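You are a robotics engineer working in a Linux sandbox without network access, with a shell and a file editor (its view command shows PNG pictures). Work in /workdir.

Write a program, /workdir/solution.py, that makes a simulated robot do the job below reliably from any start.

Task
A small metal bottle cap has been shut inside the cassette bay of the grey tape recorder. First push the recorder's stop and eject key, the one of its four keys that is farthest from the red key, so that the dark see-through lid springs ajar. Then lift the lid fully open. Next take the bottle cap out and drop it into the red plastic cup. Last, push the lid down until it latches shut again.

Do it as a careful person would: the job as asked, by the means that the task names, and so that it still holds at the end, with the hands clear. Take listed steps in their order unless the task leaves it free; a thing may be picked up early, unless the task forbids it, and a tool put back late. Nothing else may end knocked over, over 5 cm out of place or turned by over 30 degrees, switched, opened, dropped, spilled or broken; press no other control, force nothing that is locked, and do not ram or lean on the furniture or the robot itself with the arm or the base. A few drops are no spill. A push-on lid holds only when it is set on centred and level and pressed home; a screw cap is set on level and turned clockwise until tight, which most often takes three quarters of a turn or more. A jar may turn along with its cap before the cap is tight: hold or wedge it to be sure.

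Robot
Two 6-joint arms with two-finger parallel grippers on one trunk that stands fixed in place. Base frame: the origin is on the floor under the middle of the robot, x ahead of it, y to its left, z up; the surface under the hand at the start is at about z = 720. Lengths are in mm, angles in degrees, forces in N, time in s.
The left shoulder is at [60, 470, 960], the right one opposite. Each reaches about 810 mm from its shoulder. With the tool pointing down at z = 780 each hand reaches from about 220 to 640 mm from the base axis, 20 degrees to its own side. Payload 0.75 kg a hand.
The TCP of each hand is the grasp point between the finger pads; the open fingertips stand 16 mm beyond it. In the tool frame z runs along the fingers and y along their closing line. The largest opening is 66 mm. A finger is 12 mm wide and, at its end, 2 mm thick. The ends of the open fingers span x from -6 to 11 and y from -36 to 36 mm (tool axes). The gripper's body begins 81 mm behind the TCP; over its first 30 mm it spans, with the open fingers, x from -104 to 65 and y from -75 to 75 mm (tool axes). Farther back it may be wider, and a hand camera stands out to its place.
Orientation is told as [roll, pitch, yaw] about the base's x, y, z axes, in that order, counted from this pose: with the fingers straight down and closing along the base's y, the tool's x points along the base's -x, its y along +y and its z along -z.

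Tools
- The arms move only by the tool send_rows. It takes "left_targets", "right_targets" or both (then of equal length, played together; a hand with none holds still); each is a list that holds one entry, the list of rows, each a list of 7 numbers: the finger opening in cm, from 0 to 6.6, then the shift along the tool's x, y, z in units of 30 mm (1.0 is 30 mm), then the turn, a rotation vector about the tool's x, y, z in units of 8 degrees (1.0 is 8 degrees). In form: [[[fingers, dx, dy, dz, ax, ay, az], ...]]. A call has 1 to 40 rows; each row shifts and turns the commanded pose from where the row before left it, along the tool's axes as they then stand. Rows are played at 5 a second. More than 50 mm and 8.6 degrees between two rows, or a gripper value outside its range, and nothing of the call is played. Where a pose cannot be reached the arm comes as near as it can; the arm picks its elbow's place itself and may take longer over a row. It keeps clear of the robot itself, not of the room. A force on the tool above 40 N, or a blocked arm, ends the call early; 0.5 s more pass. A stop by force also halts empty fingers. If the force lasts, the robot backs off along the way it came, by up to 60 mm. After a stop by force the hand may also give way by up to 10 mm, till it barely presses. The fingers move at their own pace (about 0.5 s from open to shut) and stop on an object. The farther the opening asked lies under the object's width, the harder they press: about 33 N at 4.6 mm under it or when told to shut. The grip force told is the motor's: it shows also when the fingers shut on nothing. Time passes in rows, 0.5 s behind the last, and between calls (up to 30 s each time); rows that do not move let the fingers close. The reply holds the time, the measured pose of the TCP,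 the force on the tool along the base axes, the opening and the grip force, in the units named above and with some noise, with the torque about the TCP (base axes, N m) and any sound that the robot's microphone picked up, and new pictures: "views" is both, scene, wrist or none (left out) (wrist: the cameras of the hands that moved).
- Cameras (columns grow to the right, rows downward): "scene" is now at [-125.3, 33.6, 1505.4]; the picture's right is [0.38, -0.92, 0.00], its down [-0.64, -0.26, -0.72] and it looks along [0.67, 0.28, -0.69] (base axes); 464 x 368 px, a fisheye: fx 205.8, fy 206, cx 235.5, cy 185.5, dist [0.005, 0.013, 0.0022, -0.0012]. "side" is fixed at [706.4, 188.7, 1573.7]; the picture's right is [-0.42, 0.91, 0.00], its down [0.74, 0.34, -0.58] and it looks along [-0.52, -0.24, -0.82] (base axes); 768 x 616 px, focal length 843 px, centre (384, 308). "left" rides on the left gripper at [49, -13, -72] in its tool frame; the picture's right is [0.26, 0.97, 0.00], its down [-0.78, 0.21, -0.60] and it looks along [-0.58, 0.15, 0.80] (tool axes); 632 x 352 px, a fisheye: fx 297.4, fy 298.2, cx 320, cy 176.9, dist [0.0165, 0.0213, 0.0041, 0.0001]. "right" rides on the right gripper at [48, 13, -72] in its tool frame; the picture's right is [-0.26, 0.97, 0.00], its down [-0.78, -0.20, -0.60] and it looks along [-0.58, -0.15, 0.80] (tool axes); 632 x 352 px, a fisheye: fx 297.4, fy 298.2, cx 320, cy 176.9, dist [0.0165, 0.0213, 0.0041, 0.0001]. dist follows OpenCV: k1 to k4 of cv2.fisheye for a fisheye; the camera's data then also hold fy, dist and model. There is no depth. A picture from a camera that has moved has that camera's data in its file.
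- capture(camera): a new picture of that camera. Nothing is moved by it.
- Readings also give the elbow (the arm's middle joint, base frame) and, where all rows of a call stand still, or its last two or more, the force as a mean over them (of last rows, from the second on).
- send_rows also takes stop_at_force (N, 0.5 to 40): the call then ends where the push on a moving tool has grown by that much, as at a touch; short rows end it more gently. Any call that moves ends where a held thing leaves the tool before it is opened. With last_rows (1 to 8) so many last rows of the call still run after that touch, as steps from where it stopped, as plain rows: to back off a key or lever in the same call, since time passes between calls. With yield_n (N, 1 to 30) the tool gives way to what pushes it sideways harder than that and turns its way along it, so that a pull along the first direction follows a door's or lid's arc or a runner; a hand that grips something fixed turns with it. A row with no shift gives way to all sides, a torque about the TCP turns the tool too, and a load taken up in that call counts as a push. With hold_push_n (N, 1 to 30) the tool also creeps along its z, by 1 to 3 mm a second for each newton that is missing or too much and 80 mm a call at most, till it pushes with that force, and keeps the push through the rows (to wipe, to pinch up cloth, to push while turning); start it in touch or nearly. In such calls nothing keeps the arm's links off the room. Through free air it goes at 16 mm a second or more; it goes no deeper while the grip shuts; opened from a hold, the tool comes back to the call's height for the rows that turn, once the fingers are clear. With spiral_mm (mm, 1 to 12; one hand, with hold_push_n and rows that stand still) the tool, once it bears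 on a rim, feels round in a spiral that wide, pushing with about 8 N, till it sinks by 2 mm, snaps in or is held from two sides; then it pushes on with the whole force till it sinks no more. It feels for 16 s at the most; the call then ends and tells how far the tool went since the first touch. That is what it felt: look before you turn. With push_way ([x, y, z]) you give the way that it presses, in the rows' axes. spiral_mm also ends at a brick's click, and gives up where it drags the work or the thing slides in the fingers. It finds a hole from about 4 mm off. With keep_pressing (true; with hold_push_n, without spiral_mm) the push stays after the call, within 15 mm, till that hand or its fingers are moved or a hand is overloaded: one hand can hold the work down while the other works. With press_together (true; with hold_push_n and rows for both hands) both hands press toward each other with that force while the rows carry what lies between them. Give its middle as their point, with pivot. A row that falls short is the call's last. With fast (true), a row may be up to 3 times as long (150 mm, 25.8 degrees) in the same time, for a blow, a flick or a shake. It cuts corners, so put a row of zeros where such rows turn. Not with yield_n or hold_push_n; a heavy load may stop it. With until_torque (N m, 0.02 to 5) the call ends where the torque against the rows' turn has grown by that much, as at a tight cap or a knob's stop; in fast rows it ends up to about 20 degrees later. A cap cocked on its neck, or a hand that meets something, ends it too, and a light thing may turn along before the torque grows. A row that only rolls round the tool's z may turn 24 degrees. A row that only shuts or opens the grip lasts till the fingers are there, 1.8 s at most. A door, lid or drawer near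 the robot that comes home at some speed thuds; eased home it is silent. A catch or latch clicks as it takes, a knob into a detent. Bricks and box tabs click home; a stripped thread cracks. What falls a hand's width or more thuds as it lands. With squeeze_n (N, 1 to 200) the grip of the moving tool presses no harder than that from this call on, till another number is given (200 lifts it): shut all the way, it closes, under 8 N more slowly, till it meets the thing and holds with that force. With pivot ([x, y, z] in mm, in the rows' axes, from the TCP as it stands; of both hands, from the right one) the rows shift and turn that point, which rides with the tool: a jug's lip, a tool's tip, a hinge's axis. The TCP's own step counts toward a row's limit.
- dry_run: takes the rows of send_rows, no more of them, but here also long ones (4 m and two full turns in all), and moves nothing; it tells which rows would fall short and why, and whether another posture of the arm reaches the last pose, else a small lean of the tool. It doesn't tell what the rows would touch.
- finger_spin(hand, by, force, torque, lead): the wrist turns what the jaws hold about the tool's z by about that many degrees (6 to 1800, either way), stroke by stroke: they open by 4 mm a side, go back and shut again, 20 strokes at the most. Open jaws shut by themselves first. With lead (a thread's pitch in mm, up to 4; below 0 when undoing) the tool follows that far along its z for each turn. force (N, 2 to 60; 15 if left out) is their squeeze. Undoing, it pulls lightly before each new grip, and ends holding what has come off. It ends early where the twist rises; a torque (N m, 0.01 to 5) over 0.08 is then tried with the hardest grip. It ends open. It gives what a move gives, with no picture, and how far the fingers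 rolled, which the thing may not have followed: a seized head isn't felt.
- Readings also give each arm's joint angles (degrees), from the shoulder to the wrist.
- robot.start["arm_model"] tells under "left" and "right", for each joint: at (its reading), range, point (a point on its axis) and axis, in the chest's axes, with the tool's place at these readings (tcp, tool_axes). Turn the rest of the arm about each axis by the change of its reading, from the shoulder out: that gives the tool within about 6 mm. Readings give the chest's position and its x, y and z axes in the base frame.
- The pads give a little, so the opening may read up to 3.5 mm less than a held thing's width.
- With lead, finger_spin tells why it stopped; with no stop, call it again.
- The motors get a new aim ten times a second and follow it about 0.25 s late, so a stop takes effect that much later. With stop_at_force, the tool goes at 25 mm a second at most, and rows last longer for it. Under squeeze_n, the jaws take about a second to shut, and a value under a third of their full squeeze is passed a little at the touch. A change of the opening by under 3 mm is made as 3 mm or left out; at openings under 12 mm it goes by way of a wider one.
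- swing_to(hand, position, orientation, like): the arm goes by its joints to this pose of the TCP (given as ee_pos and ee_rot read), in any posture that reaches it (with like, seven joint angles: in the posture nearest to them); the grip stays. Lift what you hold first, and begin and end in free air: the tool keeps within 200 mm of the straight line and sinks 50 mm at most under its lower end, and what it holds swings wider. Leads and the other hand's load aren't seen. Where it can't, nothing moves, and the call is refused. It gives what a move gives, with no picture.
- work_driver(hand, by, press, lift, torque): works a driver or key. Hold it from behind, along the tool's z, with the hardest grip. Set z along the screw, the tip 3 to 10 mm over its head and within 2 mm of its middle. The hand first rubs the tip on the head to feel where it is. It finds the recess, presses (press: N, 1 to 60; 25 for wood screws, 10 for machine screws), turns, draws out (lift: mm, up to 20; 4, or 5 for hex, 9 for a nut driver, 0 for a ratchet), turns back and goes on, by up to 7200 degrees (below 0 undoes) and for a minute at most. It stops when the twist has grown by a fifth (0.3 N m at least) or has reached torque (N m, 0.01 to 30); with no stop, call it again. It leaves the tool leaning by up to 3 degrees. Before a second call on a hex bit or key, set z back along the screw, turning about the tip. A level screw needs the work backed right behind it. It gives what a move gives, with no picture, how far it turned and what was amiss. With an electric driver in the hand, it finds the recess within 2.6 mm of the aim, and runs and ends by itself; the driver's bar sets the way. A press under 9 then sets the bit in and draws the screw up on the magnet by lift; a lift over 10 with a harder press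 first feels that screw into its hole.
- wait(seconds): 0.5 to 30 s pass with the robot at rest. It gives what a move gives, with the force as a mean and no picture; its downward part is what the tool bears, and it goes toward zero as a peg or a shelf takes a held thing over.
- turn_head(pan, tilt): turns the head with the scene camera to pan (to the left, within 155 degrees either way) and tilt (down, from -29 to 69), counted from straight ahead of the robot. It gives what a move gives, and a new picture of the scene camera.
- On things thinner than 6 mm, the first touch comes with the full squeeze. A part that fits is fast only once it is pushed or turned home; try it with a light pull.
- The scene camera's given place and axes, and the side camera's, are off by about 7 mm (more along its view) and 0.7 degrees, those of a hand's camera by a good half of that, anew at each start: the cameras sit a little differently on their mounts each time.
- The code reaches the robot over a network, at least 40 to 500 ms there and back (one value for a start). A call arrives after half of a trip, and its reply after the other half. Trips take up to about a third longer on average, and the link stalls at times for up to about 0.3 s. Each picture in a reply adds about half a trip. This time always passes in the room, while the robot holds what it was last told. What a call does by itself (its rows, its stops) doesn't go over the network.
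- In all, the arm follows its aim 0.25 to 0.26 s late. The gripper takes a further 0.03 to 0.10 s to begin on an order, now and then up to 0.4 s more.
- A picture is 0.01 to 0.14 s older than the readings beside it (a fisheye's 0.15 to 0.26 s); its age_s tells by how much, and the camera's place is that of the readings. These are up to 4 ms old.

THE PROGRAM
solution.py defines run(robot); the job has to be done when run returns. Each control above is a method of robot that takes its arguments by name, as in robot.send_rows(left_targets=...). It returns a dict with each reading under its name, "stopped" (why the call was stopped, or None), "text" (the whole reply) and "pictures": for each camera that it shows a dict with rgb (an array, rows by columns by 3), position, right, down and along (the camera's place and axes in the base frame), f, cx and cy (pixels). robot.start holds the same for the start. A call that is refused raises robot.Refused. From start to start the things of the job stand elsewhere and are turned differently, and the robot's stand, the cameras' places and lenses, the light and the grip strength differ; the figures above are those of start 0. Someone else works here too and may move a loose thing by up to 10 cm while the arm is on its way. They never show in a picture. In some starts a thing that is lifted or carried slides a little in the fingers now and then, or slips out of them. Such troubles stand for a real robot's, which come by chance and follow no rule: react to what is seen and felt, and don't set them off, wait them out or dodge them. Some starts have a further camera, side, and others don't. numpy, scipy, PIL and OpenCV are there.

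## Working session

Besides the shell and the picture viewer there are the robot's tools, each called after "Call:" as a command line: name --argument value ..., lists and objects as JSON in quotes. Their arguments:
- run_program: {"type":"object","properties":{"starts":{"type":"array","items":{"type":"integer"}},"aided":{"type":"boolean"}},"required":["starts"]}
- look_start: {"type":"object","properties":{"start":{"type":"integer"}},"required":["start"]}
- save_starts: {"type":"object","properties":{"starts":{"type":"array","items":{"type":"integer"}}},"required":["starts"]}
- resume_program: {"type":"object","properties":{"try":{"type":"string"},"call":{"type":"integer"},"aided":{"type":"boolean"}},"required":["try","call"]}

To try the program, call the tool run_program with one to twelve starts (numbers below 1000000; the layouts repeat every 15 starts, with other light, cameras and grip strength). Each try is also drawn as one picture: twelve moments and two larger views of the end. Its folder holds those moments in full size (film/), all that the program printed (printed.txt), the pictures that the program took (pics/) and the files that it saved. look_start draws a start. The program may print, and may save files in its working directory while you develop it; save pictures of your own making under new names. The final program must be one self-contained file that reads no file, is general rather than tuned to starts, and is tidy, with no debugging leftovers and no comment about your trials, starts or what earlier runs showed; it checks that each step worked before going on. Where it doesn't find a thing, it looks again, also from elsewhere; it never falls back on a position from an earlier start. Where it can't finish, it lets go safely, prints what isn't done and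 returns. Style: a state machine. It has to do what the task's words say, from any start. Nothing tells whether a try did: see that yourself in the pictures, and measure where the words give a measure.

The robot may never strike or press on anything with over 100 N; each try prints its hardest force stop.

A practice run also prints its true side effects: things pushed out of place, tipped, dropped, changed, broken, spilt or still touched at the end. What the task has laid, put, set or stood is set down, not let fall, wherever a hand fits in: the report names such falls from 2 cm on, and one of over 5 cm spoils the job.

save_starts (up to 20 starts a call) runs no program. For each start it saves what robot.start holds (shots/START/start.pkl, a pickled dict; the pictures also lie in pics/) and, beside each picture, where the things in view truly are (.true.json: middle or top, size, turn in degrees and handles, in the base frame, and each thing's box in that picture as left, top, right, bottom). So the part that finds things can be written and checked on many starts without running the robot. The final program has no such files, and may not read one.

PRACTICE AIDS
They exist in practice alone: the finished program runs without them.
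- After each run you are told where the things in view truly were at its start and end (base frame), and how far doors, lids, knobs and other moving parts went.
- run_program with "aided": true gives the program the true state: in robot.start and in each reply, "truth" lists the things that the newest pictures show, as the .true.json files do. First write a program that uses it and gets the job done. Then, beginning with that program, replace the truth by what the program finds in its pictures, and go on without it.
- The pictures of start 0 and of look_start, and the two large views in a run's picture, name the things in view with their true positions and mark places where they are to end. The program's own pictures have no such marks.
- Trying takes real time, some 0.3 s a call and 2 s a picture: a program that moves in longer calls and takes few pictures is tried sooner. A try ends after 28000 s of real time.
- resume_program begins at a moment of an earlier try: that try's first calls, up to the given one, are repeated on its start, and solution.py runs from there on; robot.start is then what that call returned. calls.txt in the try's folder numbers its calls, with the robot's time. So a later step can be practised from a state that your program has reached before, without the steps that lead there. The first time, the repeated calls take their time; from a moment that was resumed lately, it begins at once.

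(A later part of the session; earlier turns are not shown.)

```bash
cd /workdir && cat src/c_fit.py src/d_arm.py
```

```text
# ---------------------------------------------------------------- edge fitting

@dataclass
class Fit:
    values: np.ndarray
    covariance: np.ndarray
    seen: int = 0
    quality: float = 0.0
    merit: float = -np.inf


class EdgeFitter:
    """Fits the values of a model to the edges in a picture, given a Gaussian prior.

    The model maps values to edge points and their directions, in the camera's axes;
    its second function tells which of those points the camera can see.
    """

    def __init__(self, picture, edges, visible, guess, covariance):
        self.picture, self.edges, self.visible = picture, edges, visible
        self.guess, self.covariance = np.array(guess, float), covariance
        self.stiffness = np.linalg.inv(covariance)

    def pixels(self, values):
        return self.picture.pixels(self.edges(values)[0])

    def outline(self, values, clip=True):
        points, directions = self.edges(values)
        pixels = self.picture.pixels(points)
        tangents = unit(self.picture.pixels(points + 0.5 * directions) - pixels)
        used = self.visible(values) & (self.picture.shows(pixels) if clip else points[:, 2] > 0)
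        return used, pixels[used], tangents[used] @ [[0, 1], [-1, 0]]

    def motion(self, values, used):
        """How the used pixels move with each value."""
        base = self.pixels(values)[used]
        return np.stack([(self.pixels(values + step)[used] - base) / 0.01
                         for step in 0.01 * np.eye(len(values))], -1)

    def candidates(self, count, draws=60):
        """Best values among draws from the prior, each slid over the picture as a whole."""
        used, pixels, normals = self.outline(self.guess)
        if used.sum() < 12:
            return []
        slide = self.motion(self.guess, used).mean(0)
        scatter = slide @ self.covariance @ slide.T
        gain = self.covariance @ slide.T @ np.linalg.inv(scatter)
        reach = int(np.clip(3.5 * np.sqrt(scatter.diagonal().max()), 5, 50))
        shifts = np.stack(np.meshgrid(*[np.arange(-reach, reach + 1)] * 2), -1)
        unlikely = np.einsum("...i,ij,...j", shifts, np.linalg.inv(scatter), shifts)
        steps = np.random.default_rng(0).multivariate_normal(0 * self.guess, self.covariance, draws)
        steps[0] = 0
        found = []
        for step in steps - steps @ slide.T @ gain.T:
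            used, pixels, normals = self.outline(self.guess + step, clip=False)
            scores = self.picture.shift_scores(pixels[::2], normals[::2], reach) - 0.1 * unlikely
            best = np.unravel_index(scores.argmax(), scores.shape)
            found.append((scores[best], self.guess + step + gain @ shifts[best]))
        return [values for _, values in sorted(found, key=lambda item: -item[0])[:count]]

    def refine(self, values):
        values = np.array(values)
        for spread in (4, 3, 3, 2, 2, 1.5, 1.5, 1.2, 1.2):
            used, pixels, normals = self.outline(values)
            if used.sum() < 12:
                return Fit(self.guess, self.covariance)
            offsets, weights = self.picture.nearest_edges(pixels, normals, spread)
            slope = np.einsum("ij,ijk->ik", normals, self.motion(values, used))
            weighted = slope.T * weights * 0.3 / spread ** 2
            covariance = np.linalg.inv(weighted @ slope + self.stiffness)
            values += covariance @ (weighted @ offsets + self.stiffness @ (self.guess - values))
        strain = (values - self.guess) @ self.stiffness @ (values - self.guess)
        return Fit(values, covariance, used.sum(), weights.mean(), (weights - 0.2).sum() - 0.4 * strain)

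    def solve(self, count=6):
        fits = [self.refine(values) for values in [self.guess] + self.candidates(count)]
        return max(fits, key=lambda fit: fit.merit)


def line_points(lines, spacing):
    """Points along straight lines, and the direction at each."""
    points, directions = [], []
    for start, end in np.array(lines, float):
        count = max(2, int(np.linalg.norm(end - start) / spacing))
        points.append(start + (end - start) * np.linspace(0, 1, count + 2)[1:-1, None])
        directions.append(np.tile(unit(end - start), (count, 1)))
    return np.vstack(points), np.vstack(directions)


def box_lines(low, high):
    """The edges of a box that are long enough to be seen."""
    corners = np.unique([[(low, high)[k >> axis & 1][axis] for axis in range(3)] for k in range(8)], axis=0)
    return [(a, b) for a, b in itertools.combinations(corners, 2)
            if np.count_nonzero(a - b) == 1 and np.abs(a - b).sum() > 12]


def box_hides(low, high, points, eye):
    way = eye - points + 1e-9
    near, far = (np.add(low, 0.3) - points) / way, (np.subtract(high, 0.3) - points) / way
    enter, leave = np.minimum(near, far).max(1), np.maximum(near, far).min(1)
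    return (enter < leave) & (leave > 0) & (enter < 1)


# ---------------------------------------------------------------- shapes

class Fingers:
    """The fingers in the tool's axes, with the middle of their tips at x = 0."""
    CAMERA_SHIFT = np.array([-4.7, 0.0, 0.0])
    LINES = [((-4.8, -0.4, 15.8), (-20.6, 3.7, -30)), ((-4.8, -0.4, 15.8), (4.8, -0.4, 16)),
             ((4.8, 0.9, 16), (10, 12, -10))]
    PARTS = [[(-5, -0.5, 16), (5, -0.5, 16), (5, 1, 16), (-28, 4, -50), (-21, 20.5, -30), (14, 4, -30), (14, 20.5, -30)],
             [(13, 3, -28), (13, 21, -28), (23, 4, -41), (23, 23, -41), (24, 4, -52), (24, 23, -52),
              (-33, 4, -58), (-33, 23, -58), (-25, 4, -75), (15, 4, -75), (15, 23, -75)]]
    HELD = [(-16, -8, 10), (-16, 8, 10), (0, -17, 14), (0, 17, 14), (18, -9, 20), (18, 9, 20)]
    BODY = [((-25, -76, -99), (15, 76, -73)), ((41, -26, -93), (64, 26, -70)), ((-112, -26, -125), (-62, 26, -88)),
            ((-35, -35, -230), (35, 35, -99))]

    @staticmethod
    def opened(points, opening, side):
        return (np.asarray(points, float) + [0, opening / 2, 0]) * [1, side, 1]

    @classmethod
    def tips(cls, opening):
        return np.vstack([cls.opened(cls.PARTS[0][:3], opening, side) for side in (-1, 1)])

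    @classmethod
    def edges(cls, opening):
        return line_points(np.vstack([cls.opened(cls.LINES, opening, side) for side in (-1, 1)]), 1.5)

    @classmethod
    def mask(cls, picture, mount, opening, holding):
        """The part of a picture that the fingers and what they hold cover."""
        mask = np.zeros(picture.hidden.shape, np.uint8)
        parts = [cls.opened(part, opening, side) for part in cls.PARTS for side in (-1, 1)]
        for part in parts + [cls.HELD] * holding:
            points = line_points(list(itertools.combinations(part, 2)), 2)[0]
            pixels = picture.pixels(mount.inverse()(points)).astype(np.int32)
            cv2.fillConvexPoly(mask, cv2.convexHull(pixels), 1)
        return cv2.dilate(mask, cv2.getStructuringElement(cv2.MORPH_ELLIPSE, (15, 15))) > 0


class Recorder:
    """The recorder about the middle of its top: x toward the keys, y from the red key to the eject key."""
    HEIGHT = 52.0
    CASE = (-124.5, -74.5, -16.7), (124.5, 74.5, 0)
    KEYS = [((79, y - 11.4, 0), (105.5, y + 11.4, 9)) for y in (-51, -17, 17, 51)]
    DISPLAY = (-58.8, 8, 0), (-42.2, 63.7, 0)
    BAY = (-22, -63.5, 0), (58.5, 63.5, 0)
    PLATE = (0, -70.4, -0.5), (84.5, 70.4, 1.5)
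    TAB = (81, -19.6, 1.5), (87.5, 19.6, 14)
    RED_KEY = np.array([92.0, -51.0, 9.0])
    EJECT_KEY = np.array([92.0, 51.0, 9.0])
    BAY_FLOOR = -18.0
    SOLIDS = [((-124.5, -74.5, -52), (124.5, 74.5, -22)),
              ((58.5, -74.5, -52), (124.5, 74.5, 0)), ((52, -63.5, -52), (60, 63.5, -8)),
              ((-124.5, -74.5, -52), (-22, 74.5, 0)), ((-24, -63.5, -52), (-16, 63.5, -13)),
              ((-24, 63.5, -52), (60, 74.5, 0)), ((-24, -74.5, -52), (60, -63.5, 0)),
              *(((x, y, -52), (x + 17, y + 13, -5)) for x in (-23, 42) for y in (-64.5, 51.5)),
              ((12.8, 18.8, -30), (17.2, 23.2, -8)), ((12.8, -23.2, -30), (17.2, -18.8, -8))]

    def __init__(self):
        def outline(boxes, spacing):
            return line_points([line for box in boxes for line in box_lines(*box)], spacing)
        self.body = [outline([self.CASE], 5), outline(self.KEYS, 3.5), outline([self.DISPLAY], 4),
                     outline([self.BAY], 4)]
        self.lid = [outline([self.PLATE], 6), outline([self.TAB], 3.5)]
        parts = [len(points) for points, _ in self.body + self.lid]
        self.in_bay = np.repeat([False, False, False, True, False, False], parts)
        self.on_lid = np.repeat([False, False, False, False, True, True], parts)
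        self.points, self.directions = (np.vstack(column) for column in zip(*self.body + self.lid))

    @staticmethod
    def lid_pose(angle):
        return Pose([-20, 0, 2], turn([0, -angle, 0]))

    def edges(self, angle):
        lid, moves = self.lid_pose(angle), self.on_lid[:, None]
        return (np.where(moves, lid(self.points), self.points),
                np.where(moves, self.directions @ lid.axes.T, self.directions))

    def visible(self, angle, eye):
        points, to_lid = self.edges(angle)[0], self.lid_pose(angle).inverse()
        hidden = [box_hides(*box, points, eye) for box in [self.CASE] + self.KEYS]
        hidden += [box_hides(*box, to_lid(points), to_lid(eye)) for box in (self.PLATE, self.TAB)]
        return ~np.any(hidden, 0) & ~(self.in_bay & (angle < 45))


# ---------------------------------------------------------------- the arm

class OutOfReach(Exception):
    pass


class Arm:
    """Moves one hand through poses as the motors read them, leading each joint by its friction."""
    JOINTS = [0, 1, 3, 4, 5, 6]
    EASY_ELBOW = 52.0

    def __init__(self, robot, side):
        self.robot, self.side, self.reply = robot, side, robot.start
        model, chest = robot.start["arm_model"][side], np.array(robot.start["chest position"])
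        self.zero = np.array(model["at"])[self.JOINTS]
        self.limits = np.array(model["range"])[self.JOINTS] + [4, -4]
        self.limits[2, 0] += 12
        self.pivots = np.array(model["point"])[self.JOINTS] + chest
        self.joint_axes = unit(np.array(model["axis"])[self.JOINTS])
        self.tool = Pose(model["tcp"] + chest, Rotation.from_matrix(np.transpose(model["tool_axes"])).as_matrix())
        self.shoulder = self.pivots[1]
        self.span = np.linalg.norm(np.diff(self.pivots[[1, 2, 4]], axis=0), axis=1).sum()
        self.camera = self.pose.inverse() * Picture(robot.start["pictures"][side]).pose
        self.mirror = np.array([1, 1 if side == "right" else -1, 1])
        self.command, self.opening = self.pose, 66.0
        self.sense, self.bias = np.zeros(6), np.zeros(6)
        self.heard = ""

    def read(self, name):
        return self.reply[f"{self.side}_{name}"]

    @property
    def pose(self):
        axes = Rotation.from_euler("xyz", self.read("ee_rot"), degrees=True).as_matrix() @ TOOL_DOWN
        return Pose(self.read("ee_pos"), axes)

    @property
    def width(self):
        return self.read("gripper_width")

    @property
    def holding(self):
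        return self.opening == 0 and self.width > 15 and "left the tool" not in str(self.reply.get("stopped"))

    @property
    def angles(self):
        angles = np.array(self.read("joint angles"))[self.JOINTS]
        return self.solve(self.pose, angles, within_limits=False)

    def forward(self, angles):
        """Tool pose and Jacobian (per degree) at the given joint angles."""
        link, pivots, axes = Pose(), [], []
        for pivot, axis, swing in zip(self.pivots, self.joint_axes, turn(self.joint_axes * (angles - self.zero)[:, None])):
            pivots.append(link(pivot))
            axes.append(link.axes @ axis)
            link = link * Pose(pivot - swing @ pivot, swing)
        tool = link * self.tool
        return tool, np.vstack([np.radians(np.cross(axes, tool.place - pivots)).T, np.transpose(axes)])

    def solve(self, pose, angles=None, within_limits=True):
        if angles is None:
            waist = azimuth_of(pose([0, 0, -200]) - self.shoulder)
            spin = (waist - azimuth_of(pose.axes[:, 1]) + 270) % 360 - 180
            angles = [waist * self.mirror[1], 35, 70, 0, 70, spin * self.mirror[1]]
        angles = np.array(angles, float)
        for _ in range(40):
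            tool, jacobian = self.forward(angles)
            miss = np.r_[pose.place - tool.place, turn_vector(pose.axes @ tool.axes.T)]
            if np.abs(miss).max() < 0.02:
                break
            step = np.linalg.solve(jacobian.T @ jacobian + 1e-3 * np.eye(6), jacobian.T @ miss)
            angles += step * min(1, 12 / np.abs(step).max())
        outside = np.any((angles < self.limits[:, 0]) | (angles > self.limits[:, 1]))
        if within_limits and (outside or np.abs(miss).max() > 0.5):
            raise OutOfReach
        return angles

    def toward(self, place):
        return azimuth_of(place - self.shoulder)

    def elbow(self, *poses):
        """The least bend of the elbow at these poses; zero if one is out of reach."""
        if any(np.linalg.norm(pose([0, 0, -200]) - self.shoulder) > self.span for pose in poses):
            return 0
        try:
            return min(self.solve(pose)[2] for pose in poses)
        except OutOfReach:
            return 0

    def lead(self, angles):
        """How far each joint must be told to go beyond its aim, against sag and friction."""
        stretch = np.linalg.norm((self.forward(angles)[0]([0, 0, -200]) - self.shoulder)[:2])
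        sag = np.array([0, -stretch / 315, -0.2, 0.1, 0, 0])
        friction = np.array([0.15, stretch / 415, 0.38, 0.15, 0.28, 0.2])
        return sag + self.bias + self.sense * friction

    def send(self, poses, hold=0, **options):
        rows = []
        for pose in poses:
            for part in self.command.way_to(pose, 45, 8):
                step = self.command.inverse() * part
                rows.append([*step.place / 30, *turn_vector(step.axes) / 8])
                self.command = part
        rows = [[self.opening / 10] + [float(value) for value in row] for row in rows + [[0] * 6] * hold]
        self.heard = ""
        for first in range(0, len(rows), 40):
            self.reply = self.robot.send_rows(**{f"{self.side}_targets": [rows[first:first + 40]]}, **options)
            self.heard += str(self.reply.get("heard") or "")
            if self.reply["stopped"] or any("out of reach" in key for key in self.reply):
                self.command = self.forward(self.angles + self.lead(self.angles))[0]
                return False
        return True

    def follow(self, path, free=True, hold=1):
        """Go through joint angles; in free air, learn from where the arm comes to rest."""
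        last, poses = self.angles, []
        for angles in path:
            moved = np.abs(angles - last) > 0.08
            self.sense = np.where(moved, np.sign(angles - last), self.sense)
            last = np.where(moved, angles, last)
            poses.append(self.forward(angles + self.lead(angles))[0])
        done = self.send(poses, hold)
        if done and free:
            self.bias = np.clip(self.bias + 0.6 * (path[-1] - self.angles), -0.6, 0.6)
        return done

    def move(self, *poses, step=20.0, free=True, hold=1):
        """Go in straight lines, step mm to a row."""
        last, path = self.pose, [self.angles]
        for pose in poses:
            for part in last.way_to(pose, step, min(6.0, step / 2)):
                path.append(self.solve(part, path[-1]))
            last = pose
        return self.follow(path[1:], free, hold)

    def joint_path(self, *poses):
        """Joint angles that run evenly from pose to pose, for long ways and turns."""
        path = [self.angles]
        for last, pose in zip((self.pose,) + poses, poses):
            end = self.solve(pose)
            count = max(np.abs(end - path[-1]).max() / 6, np.linalg.norm(pose.place - last.place) / 25, 1)
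            path.extend(np.linspace(path[-1], end, int(count) + 1)[1:])
        return path[1:]

    def swing(self, pose):
        """Go to a pose that is given outright, so that the commanded pose is known exactly."""
        like = np.insert(self.solve(pose), 2, 0)
        orientation = Rotation.from_matrix(pose.axes @ TOOL_DOWN).as_euler("xyz", degrees=True)
        self.reply = self.robot.swing_to(hand=self.side, position=pose.place.tolist(),
                                         orientation=orientation.tolist(), like=like.tolist())
        self.command = self.pose if self.reply["stopped"] else pose

    def grip(self, opening, squeeze=None):
        self.opening = opening
        self.send([], hold=7 if squeeze else 4, **({"squeeze_n": squeeze} if squeeze else {}))
```

```bash
cd /workdir && cat src/e_world.py
```

```text
# ---------------------------------------------------------------- what is known of the scene

def circle(radius, height, count=48):
    angles = np.linspace(0, 2 * np.pi, count, endpoint=False)
    return np.c_[radius * np.cos(angles), radius * np.sin(angles), np.full(count, height)]


def redness(rgb):
    red, green, blue = np.moveaxis(rgb.astype(np.float32), -1, 0)
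    return (red - green - 0.5 * np.abs(green - blue)) / (red + green + blue + 30)


def greenness(rgb):
    red, green, blue = np.moveaxis(rgb.astype(np.float32), -1, 0)
    return (green - np.maximum(red, blue)) / (red + green + blue + 20)


def yellowness(rgb):
    red, green, blue = np.moveaxis(rgb.astype(np.float32), -1, 0)
    return (np.minimum(red, green) - blue) / 255


def coolness(rgb):
    red, green, blue = np.moveaxis(np.log(rgb.astype(np.float32) + 25), -1, 0)
    return np.minimum((green + blue) / 2 - red, green - np.median(green) + 0.3)


def paleness(rgb):
    return rgb.min(-1) / 255


@dataclass
class Round:
    """A round thing that stands upright within some tilt, and whose colour lies above one of the thresholds."""
    foot_radius: float
    top_radius: float
    height: float
    tilt: float
    colour: object
    thresholds: tuple

    @property
    def hull(self):
        return np.vstack([circle(self.foot_radius, 0), circle(self.top_radius, self.height)])


CUP = Round(27.5, 36.5, 100, 0.2, redness, (0.16, 0.11, 0.24))
CAP = Round(15.5, 13.4, 6, 4, greenness, (0.10, 0.06))
UPTURNED_CAP_ON_WOOD = Round(13.4, 15.5, 6, 4, coolness, np.arange(-0.27, 0.02, 0.04))
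UPTURNED_CAP = Round(13.4, 15.5, 6, 4, paleness, np.arange(0.2, 0.96, 0.06))
CAP_LINER = Round(12.5, 12.5, 1, 4, paleness, np.arange(0.5, 0.96, 0.06))
CAP_LOOKS = CAP, UPTURNED_CAP_ON_WOOD, UPTURNED_CAP, CAP_LINER
BOTTLE_LID = Round(15.5, 15.5, 13, 0.2, yellowness, (0.3, 0.22, 0.15))
BOTTLE_RADIUS, BOTTLE_HEIGHT = 32.0, 216.0
CLUTTER_HEIGHT = 30.0


class World:
    """Kalman estimate of the recorder, its lid and the error in the hand's readings."""
    PLACE, YAW, LID, SHIFT, TILT = slice(0, 3), 3, 4, slice(5, 8), slice(8, 11)
    TABLE = 720.0

    def __init__(self, robot, arm):
        self.robot, self.recorder = robot, Recorder()
        self.values = np.zeros(11)
        self.values[2] = self.TABLE + Recorder.HEIGHT
        self.covariance = np.diag(np.array([20, 20, 4, 6, 1, 6, 6, 6, 3, 3, 3.0]) ** 2)
        self.cup = self.bottle = self.picture = None
        self.use(arm)

    def use(self, arm):
        """See through this arm's camera from now on; nothing is known yet of its error."""
        self.arm, self.told, self.told_mount = arm, arm.pose, arm.camera
        self.mount = self.told_mount.shifted(Fingers.CAMERA_SHIFT)
        self.expect(range(5, 11), 0, [6, 6, 6, 3, 3, 3])

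    @property
    def table(self):
        return self.values[2] - Recorder.HEIGHT

    @property
    def lid(self):
        return self.values[self.LID]

    def with_lid(self, angle):
        """The same world as it would be with the lid at another angle."""
        world = copy.copy(self)
        world.values = self.values.copy()
        world.values[self.LID] = angle
        return world

    def frame(self, values=None):
        values = self.values if values is None else values
        return Pose(values[self.PLACE], turn(UP * values[self.YAW]))

    def true_pose(self, told, values=None):
        values = self.values if values is None else values
        return Pose(told.place + values[self.SHIFT], turn(values[self.TILT]) @ told.axes)

    def told_pose(self, true):
        return Pose(true.place - self.values[self.SHIFT], turn(-self.values[self.TILT]) @ true.axes)

    def hand(self):
        return self.true_pose(self.arm.pose)

    def camera(self, values=None):
        return self.true_pose(self.told, values) * self.mount

    def loosen(self, index, spread):
        self.covariance[index, index] += np.square(spread)

    def expect(self, index, value, spread):
        """Forget what was known of some values, and take this instead."""
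        self.covariance[index, :] = self.covariance[:, index] = 0
        self.values[index], self.covariance[index, index] = value, np.square(spread)

    def capture(self, mask=True):
        """Take a wrist picture; the hand's error may have drifted with the way gone since the last one."""
        self.picture = Picture(self.robot.capture(camera=self.arm.side)["pictures"][self.arm.side])
        if mask:
            self.picture.hidden |= Fingers.mask(self.picture, self.mount, self.arm.width, self.arm.holding)
        told = self.picture.pose * self.told_mount.inverse()
        gone = self.told.inverse() * told
        way = min(np.linalg.norm(gone.place) + 2 * np.linalg.norm(turn_vector(gone.axes)), 300)
        self.loosen([5, 6, 7], 1.2 + way / 90)
        self.loosen([8, 9, 10], 0.4 + way / 200)
        self.loosen([0, 1, 3], 0.3)
        self.told = told

    def calibrate(self):
        """Find how the camera sits on the hand from the edges of the open fingers."""
        self.capture(mask=False)
        points, directions = Fingers.edges(self.arm.width)
        nominal = self.told_mount.shifted(Fingers.CAMERA_SHIFT)

        def mount(values):
            return Pose(nominal.place + values[:3], turn(values[3:]) @ nominal.axes)

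        def edges(values):
            view = mount(values).inverse()
            return view(points), directions @ view.axes.T

        fit = EdgeFitter(self.picture, edges, lambda values: np.ones(len(points), bool), np.zeros(6),
                         np.diag([16, 16, 16, 0.16, 0.16, 0.16])).solve()
        if fit.quality > 0.62:
            self.mount = mount(fit.values)
        return fit.quality > 0.62

    def fitter(self, values, covariance):
        def edges(values):
            points, directions = self.recorder.edges(values[self.LID])
            view = self.camera(values).inverse() * self.frame(values)
            return view(points), directions @ view.axes.T

        def visible(values):
            return self.recorder.visible(values[self.LID], self.frame(values).inverse()(self.camera(values).place))

        return EdgeFitter(self.picture, edges, visible, values, covariance)

    def believable(self, fit):
        """Enough edges match, and the red key, if in view, is the reddest of the keys."""
        if fit.seen < 30 or fit.quality < 0.42:
            return False
        view = self.camera(fit.values).inverse() * self.frame(fit.values)
        reds = []
        for low, high in Recorder.KEYS:
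            pixels = self.picture.pixels(view(np.random.default_rng(0).uniform(low, high, (200, 3))))
            pixels = pixels[self.picture.shows(pixels)]
            colours = self.picture.sample(self.picture.rgb, pixels[None])[0] if len(pixels) > 120 else None
            reds.append(np.nan if colours is None else np.percentile(redness(colours), 85))
        return not (reds[0] < 0.02 or any(red > 0.08 for red in reds[1:]))

    def adopt(self, fit):
        if not self.believable(fit):
            return False
        self.values, self.covariance = fit.values, fit.covariance
        return True

    def track(self):
        """Update from the latest picture; False if the recorder is not seen where it was."""
        return self.adopt(self.fitter(self.values, self.covariance).solve())

    def track_lid(self, angles, spread):
        """Update from the latest picture, trying the lid at several angles."""
        fits = []
        for angle in angles:
            self.expect(self.LID, angle, spread)
            fits.append(self.fitter(self.values, self.covariance).solve(3))
        return self.adopt(max(fits, key=lambda fit: fit.merit))

    def from_above(self, middle, reach, scale):
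        """The latest picture as seen from straight above, true to scale at the height of the middle."""
        grid = np.stack(np.meshgrid(*[np.arange(-reach, reach + 1) * scale] * 2), -1)
        points = middle + np.dstack([grid, np.zeros(grid.shape[:2])])
        pixels = self.picture.pixels(self.camera().inverse()(points))
        smooth = cv2.GaussianBlur(self.picture.rgb, (0, 0), 0.8)
        plan = Picture({"rgb": self.picture.sample(smooth, pixels), "position": middle, "f": 1, "cx": 0, "cy": 0,
                        "right": [1, 0, 0], "down": [0, 1, 0], "along": [0, 0, 1]})
        plan.hidden = cv2.dilate(np.uint8(~self.picture.shows(pixels)), np.ones((5, 5))) > 0
        return plan

    def search(self, reach=130, scale=2.5):
        """Look for the recorder anywhere in the latest picture, turned any way."""
        self.expect([2, 5, 6, 7], [self.TABLE + Recorder.HEIGHT, 0, 0, 0], 6)
        camera = self.camera()
        ray = camera.axes @ self.picture.rays(self.picture.centre * [1, 0.6])
        middle = camera.place + ray * (self.values[2] - camera.place[2]) / ray[2]
        plan = self.from_above(middle, reach, scale)
        points, directions = self.recorder.edges(self.lid)
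        flat = (self.recorder.visible(self.lid, np.array([100, 0, 1e4])) & (np.abs(points[:, 2] - 4) < 6)
                & (np.abs(directions[:, 2]) < 0.5))
        hints = []
        for yaw in range(-180, 180, 5):
            spin = turn(UP * yaw)[:2].T
            scores = plan.shift_scores(points[flat] @ spin / scale + reach,
                                       np.cross(directions[flat], UP) @ spin, reach)
            row, column = np.unravel_index(scores.argmax(), scores.shape)
            hints.append((scores.max(), *middle[:2] + (np.array([column, row]) - reach) * scale, yaw))
        fits = []
        for _, *hint in sorted(hints, reverse=True)[:6]:
            self.expect([0, 1, self.YAW], hint, [8, 8, 3])
            fits.append(self.fitter(self.values, self.covariance).solve(3))
        fits = [fit for fit in fits if fit.seen > 150 and self.believable(fit)]
        return bool(fits) and self.adopt(max(fits, key=lambda fit: fit.merit))

    def region(self, points):
        """The part of the latest picture that the hull of these points covers and the fingers leave free."""
        outline = cv2.convexHull(np.int32(np.round(self.picture.pixels(self.camera().inverse()(points)))))
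        return (cv2.fillConvexPoly(np.zeros(self.picture.hidden.shape, np.uint8), outline, 1) > 0) & ~self.picture.hidden

    def blobs(self, thing, allowed, together):
        """Outlines of the patches of the thing's colour, and if asked of all of them together."""
        colour = thing.colour(cv2.GaussianBlur(self.picture.rgb, (0, 0), 0.8))
        for threshold in thing.thresholds:
            mask = cv2.morphologyEx(np.uint8((colour > threshold) & allowed), cv2.MORPH_CLOSE, np.ones((5, 5)))
            contours = cv2.findContours(mask, cv2.RETR_LIST, cv2.CHAIN_APPROX_NONE)[0]
            contours = [contour for contour in contours if cv2.contourArea(contour, oriented=True) < -60]
            yield from (contour[:, 0].astype(float) for contour in contours)
            if together and len(contours) > 1:
                yield np.vstack(contours)[:, 0].astype(float)

    def fit_round(self, thing, normals, extent, guess, spread):
        """Foot and outline of a thing that reaches this far along each normal in the picture; one edge may lie higher."""
        view, hull = self.camera().inverse(), thing.hull - UP * thing.height / 2

        def outline(values):
            return self.picture.pixels(view(hull @ turn([*values[3:], 0]).T + values[:3] + UP * thing.height / 2))

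        def misfit(values):
            level = guess[2] + thing.foot_radius * np.sin(np.radians(np.hypot(*values[3:])))
            return np.r_[((outline(values) @ normals.T).max(0) - extent) / 2, (values[2] - level) / spread,
                         values[3:] / thing.tilt]

        fit = least_squares(misfit, [*guess, 0, 0], loss="soft_l1", max_nfev=30)
        likely = abs(fit.fun[-3]) < 3 and np.hypot(*fit.fun[-2:]) < 7
        return fit.x[:3], outline(fit.x), 2 * np.percentile(np.abs(fit.fun[:-3]), 80) if likely else np.inf

    def find_round(self, thing, level, spread, near=None):
        """Feet of all blobs in the latest picture that have the thing's shape and size, the best first."""
        picture, camera, hull = self.picture, self.camera(), thing.hull
        normals, found = circle(1, 0, 36)[:, :2], []
        allowed = ~picture.hidden if near is None else self.region(hull * [1.8, 1.8, 1] + near)
        free = cv2.erode(np.uint8(np.pad(allowed, 1)), np.ones((7, 7)))[1:-1, 1:-1] > 0
        for pixels in self.blobs(thing, allowed, near is not None):
            extremes = pixels[(pixels @ normals.T).argmax(0)]
            clear = free[tuple(extremes[:, ::-1].astype(int).T)]
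            ray = camera.axes @ picture.rays(extremes.mean(0))
            if clear.sum() < (22 if near is None else 10) or ray[2] > -0.2:
                continue
            guess = camera.place + ray * (level + thing.height / 2 - camera.place[2]) / ray[2] - UP * thing.height / 2
            size = np.ptp(picture.pixels(camera.inverse()(hull + guess)), axis=0).mean()
            if not (0.75 if near is None else 0.5) < np.ptp(pixels, axis=0).mean() / size < 1.4:
                continue
            extent = (extremes * normals).sum(1) - 0.3
            foot, outline, error = self.fit_round(thing, normals[clear], extent[clear], guess, spread)
            error /= 0.6 + 0.03 * size
            share = cv2.contourArea(np.float32(pixels)) / cv2.contourArea(cv2.convexHull(np.float32(outline)))
            if error < 1 and (near is not None or share > 0.7):
                found.append((error + 10 / clear.sum(), foot))
        return [foot for _, foot in sorted(found, key=lambda item: item[0])]

    def support(self, place):
        """Height of what a small thing would lie on at this place."""
        local = self.frame().inverse()(place)[:2]
        for (low, high), depth in ((Recorder.BAY, -Recorder.BAY_FLOOR), (Recorder.CASE, 0)):
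            if np.all((local > np.add(low[:2], -2)) & (local < np.add(high[:2], 2))):
                return self.values[2] - depth
        return self.table

    def in_bay(self, foot):
        return self.table < self.support(foot) < self.values[2]

    def stands_out(self, foot):
        """Whether a cap-sized patch at this place differs in colour from what lies on nearly all sides of it."""
        picture, view = self.picture, self.camera().inverse()
        inner, outer = (picture.sample(picture.planes, picture.pixels(view(foot + circle(radius, 3)))[None])[0]
                        for radius in (7, 23))
        return np.percentile(np.linalg.norm(outer - np.median(inner, axis=0), axis=1), 20) > 0.18

    def find_caps(self):
        """Feet of what looks like a bottle cap in the bay, on the recorder or on the table, the likeliest first."""
        levels, found = self.values[2] + np.array([Recorder.BAY_FLOOR, 0, -Recorder.HEIGHT]), []
        for look, level in itertools.product(CAP_LOOKS, levels):
            for foot in self.find_round(look, level, 3):
                foot[2] = level
                steep = unit(self.camera().place - foot)[2] > 0.5
                if (steep and abs(self.support(foot) - level) < 1 and self.stands_out(foot)
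                        and all(np.linalg.norm(foot - other) > 15 for other in found)):
                    found.append(foot)
        return found

    def find_cap_again(self, foot, level=None):
        """The cap's foot from the latest picture, near where it was; None if it is not there."""
        height = np.zeros(len(self.values))
        height[[2, 7]] = 1, -1
        spread = 1.5 + np.sqrt(height @ self.covariance @ height) if level is None else 1
        level = self.support(foot) if level is None else level
        return next((found for look in CAP_LOOKS for found in self.find_round(look, level, spread, near=foot)), None)

    def sight(self):
        """A function that tells what share of some points the camera would show from a pose of the hand."""
        covered = Fingers.mask(self.picture, self.mount, self.arm.width, self.arm.holding)

        def share(hand, points):
            return self.picture.shows(self.picture.pixels((hand * self.mount).inverse()(points)), covered).mean()

        return share

    def clutter(self, foot):
        """A function that tells how far points lie from the black and the white things around a cap on the table."""
        if self.support(foot) > self.table:
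            return lambda points: np.inf
        picture, view = self.picture, self.camera().inverse()
        smooth, cap = cv2.GaussianBlur(picture.rgb, (0, 0), 1), self.region(foot + CAP.hull * 1.3)
        ground = np.percentile(smooth.max(-1)[self.region(foot + circle(45, 0)) & ~cap], 65)
        odd = (smooth.max(-1) < 0.4 * ground) | (smooth.min(-1) > max(1.3 * ground, 170))
        odd = cv2.morphologyEx(np.uint8(odd & ~cap & ~picture.hidden), cv2.MORPH_OPEN, np.ones((3, 3)))
        distance = cv2.distanceTransform(1 - odd, cv2.DIST_L2, 3) - cv2.distanceTransform(odd, cv2.DIST_L2, 3)

        def gap(points):
            points = view(points[points[:, 2] < foot[2] + CLUTTER_HEIGHT])
            pixels = picture.pixels(points)
            gaps = picture.sample(distance, pixels[None])[0] * np.linalg.norm(points, axis=1) / picture.focal[0]
            return gaps[picture.shows(pixels)].min(initial=np.inf)

        return gap

    def note_bottle(self):
        for foot in self.find_round(BOTTLE_LID, self.table + BOTTLE_HEIGHT - BOTTLE_LID.height, 3)[:1]:
            self.bottle = np.r_[foot[:2], self.table]

    def note_cup(self):
        """Update the cup's place from the latest picture; False if it is not seen."""
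        feet = [] if self.cup is None else self.find_round(CUP, self.table, 6, near=self.cup)
        feet = feet or self.find_round(CUP, self.table, 15)
        self.cup = np.r_[feet[0][:2], self.table] if feet else None
        return bool(feet)

    def cup_evenness(self):
        """How evenly red the cup's floor is: near 1 when it is bare, far less when something lies on it."""
        floor = self.region(self.cup + circle(CUP.foot_radius - 6, 8))
        floor &= self.region(self.cup + circle(CUP.top_radius - 5, CUP.height))
        if floor.sum() < 100:
            return 1.0
        least, most = np.percentile(redness(cv2.GaussianBlur(self.picture.rgb, (0, 0), 1.2))[floor], [3, 90])
        return least / most
```

```bash
cd /workdir && cat src/f_plan.py
```

```text
# ---------------------------------------------------------------- room for the hand

def box_gap(points, low, high):
    """Least distance from the points to a box; below zero when one is inside."""
    beyond = np.maximum(np.subtract(low, points), np.subtract(points, high))
    return (np.linalg.norm(np.maximum(beyond, 0), axis=1) + np.minimum(beyond.max(1), 0)).min(initial=np.inf)


def cone_gap(points, foot, foot_radius, top_radius, height):
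    up = points[:, 2] - foot[2]
    out = np.linalg.norm((points - foot)[:, :2], axis=1) - np.interp(up, (0, height), (foot_radius, top_radius))
    return box_gap(np.c_[out, up], (-2 * top_radius, -height), (0, height))


def hand_points(*openings):
    """Points on the edges of the fingers at these openings, and on the gripper's body, in the tool's axes."""
    lines = [line for opening, part, side in itertools.product(openings, Fingers.PARTS, (-1, 1))
             for line in itertools.combinations(Fingers.opened(part, opening, side), 2)]
    body = [line for box in Fingers.BODY for line in box_lines(*box)]
    points = np.vstack([*map(Fingers.tips, openings), line_points(lines, 2.5)[0], line_points(body, 6)[0]])
    cells = np.round(points / np.where(points[:, 2:] > -12, 1.5, 5))
    return points[np.unique(np.c_[cells, points[:, 2] > -12], axis=0, return_index=True)[1]]


def tall_gap(world, points):
    """Least distance from the points to the things that stand up: the lid, the cup and the bottle."""
    on_lid = (world.frame() * Recorder.lid_pose(world.lid)).inverse()(points)
    cones = [(world.cup, CUP.foot_radius + 3, CUP.top_radius + 3, CUP.height),
             (world.bottle, BOTTLE_RADIUS + 5, BOTTLE_RADIUS + 5, BOTTLE_HEIGHT)]
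    return min([box_gap(on_lid, *box) for box in (Recorder.PLATE, Recorder.TAB)]
               + [cone_gap(points, *cone) for cone in cones if cone[0] is not None])


def air_gap(world, points):
    """Least distance from the points to the tall things and to the height that the low ones stay under."""
    return min(tall_gap(world, points), points[:, 2].min() - world.table - 65)


def case_gap(world, points):
    """Least distance from the points to the recorder's case and bay; the keys get a wider berth."""
    points = world.frame().inverse()(points)
    points = points[points[:, 2] < 25]
    return min([box_gap(points, *box) - 4 for box in Recorder.KEYS] + [box_gap(points, *box) for box in Recorder.SOLIDS])


# ---------------------------------------------------------------- planning

def easiest(world, choices, poses):
    """The first choice that stretches the arm in none of its poses, else the one that stretches it least."""
    elbows = [min(world.arm.elbow(*map(world.told_pose, poses(choice))), Arm.EASY_ELBOW) for choice in choices]
    if max(elbows) == 0:
        raise OutOfReach
    return choices[int(np.argmax(elbows))]


def best_reachable(world, plans, lift):
    """Of (merit, pose, plan) the best plan that the arm reaches, also when lifted, or None; stretching counts against it."""
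    best, choice = -np.inf, None
    for merit, pose, plan in sorted(plans, key=lambda item: -item[0]):
        if merit <= best:
            break
        pose = world.told_pose(pose)
        elbow = world.arm.elbow(pose, pose.shifted(UP * lift))
        merit -= 0.15 * max(Arm.EASY_ELBOW - elbow, 0)
        if elbow > 28 and merit > best:
            best, choice = merit, plan
    return choice


def raised(world, pose, height):
    """The pose at least this high above the table, drawn in as far as the arm's reach asks."""
    lift, inward = world.table + height - pose.place[2], -heading(world.arm.toward(pose.place))
    if lift <= 0:
        return pose
    return easiest(world, [pose.shifted(UP * lift + inward * pull) for pull in range(0, 180, 15)], lambda pose: [pose])


def plan_route(world, goal):
    """Joint angles that lead to the goal by the lowest way that keeps clear of the things on the table."""
    arm, start, points, routes = world.arm, world.hand(), hand_points(66), []
    enough = min(18, air_gap(world, start(points)) - 3, air_gap(world, goal(points)) - 3)
    for height in (0, 170, 210, 250, 300):
        poses = [raised(world, start, height), raised(world, goal, height), goal]
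        path = arm.joint_path(*map(world.told_pose, poses))
        routes.append((min(air_gap(world, world.true_pose(arm.forward(angles)[0])(points)) for angles in path), path))
        if routes[-1][0] > enough:
            break
    return max(routes, key=lambda route: route[0])[1]


def postures(world, tip):
    """Poses with the fingertips at a place, leaning away from the shoulder, and the effort of getting into each."""
    toward, now = world.arm.toward(tip), world.hand()
    spin = (azimuth_of(now.axes[:, 1]) - world.arm.toward(now.place) + 90) % 360 - 180
    for lean, turned in itertools.product(range(10, 66, 5), [*range(-160, -59, 20), *range(60, 161, 20)]):
        yield hand_at(tip, lean, toward, toward + turned), 0.02 * abs(lean - 30) + 0.01 * abs(turned - spin)


def plan_view(world, place, height, radius):
    """A pose with the camera above a place, or as near to that as the arm comes, that shows the area around it."""
    area = place + np.vstack([circle(radius * share, 0, 12) for share in (0.2, 0.6, 1)])
    share, inward, plans = world.sight(), -heading(world.arm.toward(place)), []
    for (pose, effort), pull in itertools.product(postures(world, place), (0, 0.1, 0.2, 0.35, 0.5, 0.8)):
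        pose = pose.shifted(place + (UP + inward * pull) * height - (pose * world.mount).place)
        plans.append((10 * share(pose, area) - 8 * pull - effort, pose, pose))
    points = hand_points(66)
    plans = sorted(plans, key=lambda item: -item[0])[:600]
    return best_reachable(world, [plan for plan in plans if air_gap(world, plan[1](points)) > 15], 0)


def plan_release(world):
    """A pose with the fingertips just over the cup, room around the hand and the cup's rim in view."""
    rim, share, points, plans = world.cup + circle(CUP.top_radius, CUP.height), world.sight(), hand_points(50), []
    for pose, effort in postures(world, world.cup + UP * (CUP.height + 15)):
        room = air_gap(world, pose(points[points[:, 2] < -20]))
        seen = min(share(pose.shifted(UP * lift), rim) for lift in (20, 55))
        if room > 6:
            plans.append((min(room, 22) / 2 + 10 * min(seen, 0.7) - effort, pose, pose))
    return best_reachable(world, plans, 55)


@dataclass
class Grasp:
    """A way to set the fingers down at the cap, and the room that it leaves around the hand."""
    lean: float
    yaw: float
    room: float = 0.0

    def pose(self, foot):
        """The lower corners of the fingers on the level of the foot and near its middle."""
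        ahead, up = np.clip(self.lean / 6, -3, 3), 4.8 * abs(np.sin(np.radians(self.lean)))
        return hand_at(foot + heading(self.yaw) * ahead + UP * up, self.lean, self.yaw, self.yaw)

    def likeness(self, other):
        return np.exp(-(np.hypot(self.lean - other.lean, self.yaw - other.yaw) / 25) ** 2)


def plan_grasp(world, foot, points, clutter, misses=(), step=5):
    """The grasp with the most room around these points of the hand and unlike those that missed, or None."""
    plans = []
    for lean, yaw in itertools.product(range(-35, 41, step), range(-180, 180, step)):
        grasp = Grasp(lean, yaw, room=6)
        pose = grasp.pose(foot)
        for hand in (pose(points) + UP * lift for lift in (0, 20, 45, 80)):
            grasp.room = min(grasp.room, tall_gap(world, hand) / 2 - 2, case_gap(world, hand[hand[:, 2] > foot[2] + 3]))
            if grasp.room < -1:
                break
        else:
            grasp.room = min(grasp.room, max(clutter(pose(points)) / 2, -0.9))
            trust = np.prod([1 - 0.3 * grasp.likeness(miss) for miss in misses])
            plans.append(((grasp.room + 2) * trust - 0.04 * abs(lean - 25), pose, grasp))
    return best_reachable(world, plans, 80)


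def plan_drag(world, foot, points, clutter):
    """A free straight way for the cap to slide to where it can be grasped with room to spare, or None."""
    rim = foot + circle(CAP.top_radius, CAP.height, 24)

    def gap(shift):
        return min(case_gap(world, rim + shift), tall_gap(world, rim + shift), clutter(rim + shift), 0)

    best, choice = 1.0, None
    for length, azimuth in itertools.product((10, 20, 32), range(0, 360, 30)):
        shift = heading(azimuth) * length
        if world.support(foot + shift) == world.support(foot) and all(
                gap(shift * share) > gap(0) - 1 for share in (0.25, 0.5, 0.75, 1)):
            grasp = plan_grasp(world, foot + shift, points, clutter, step=15)
            if grasp and grasp.room - 0.03 * length > best:
                best, choice = grasp.room - 0.03 * length, shift
    return choice
```

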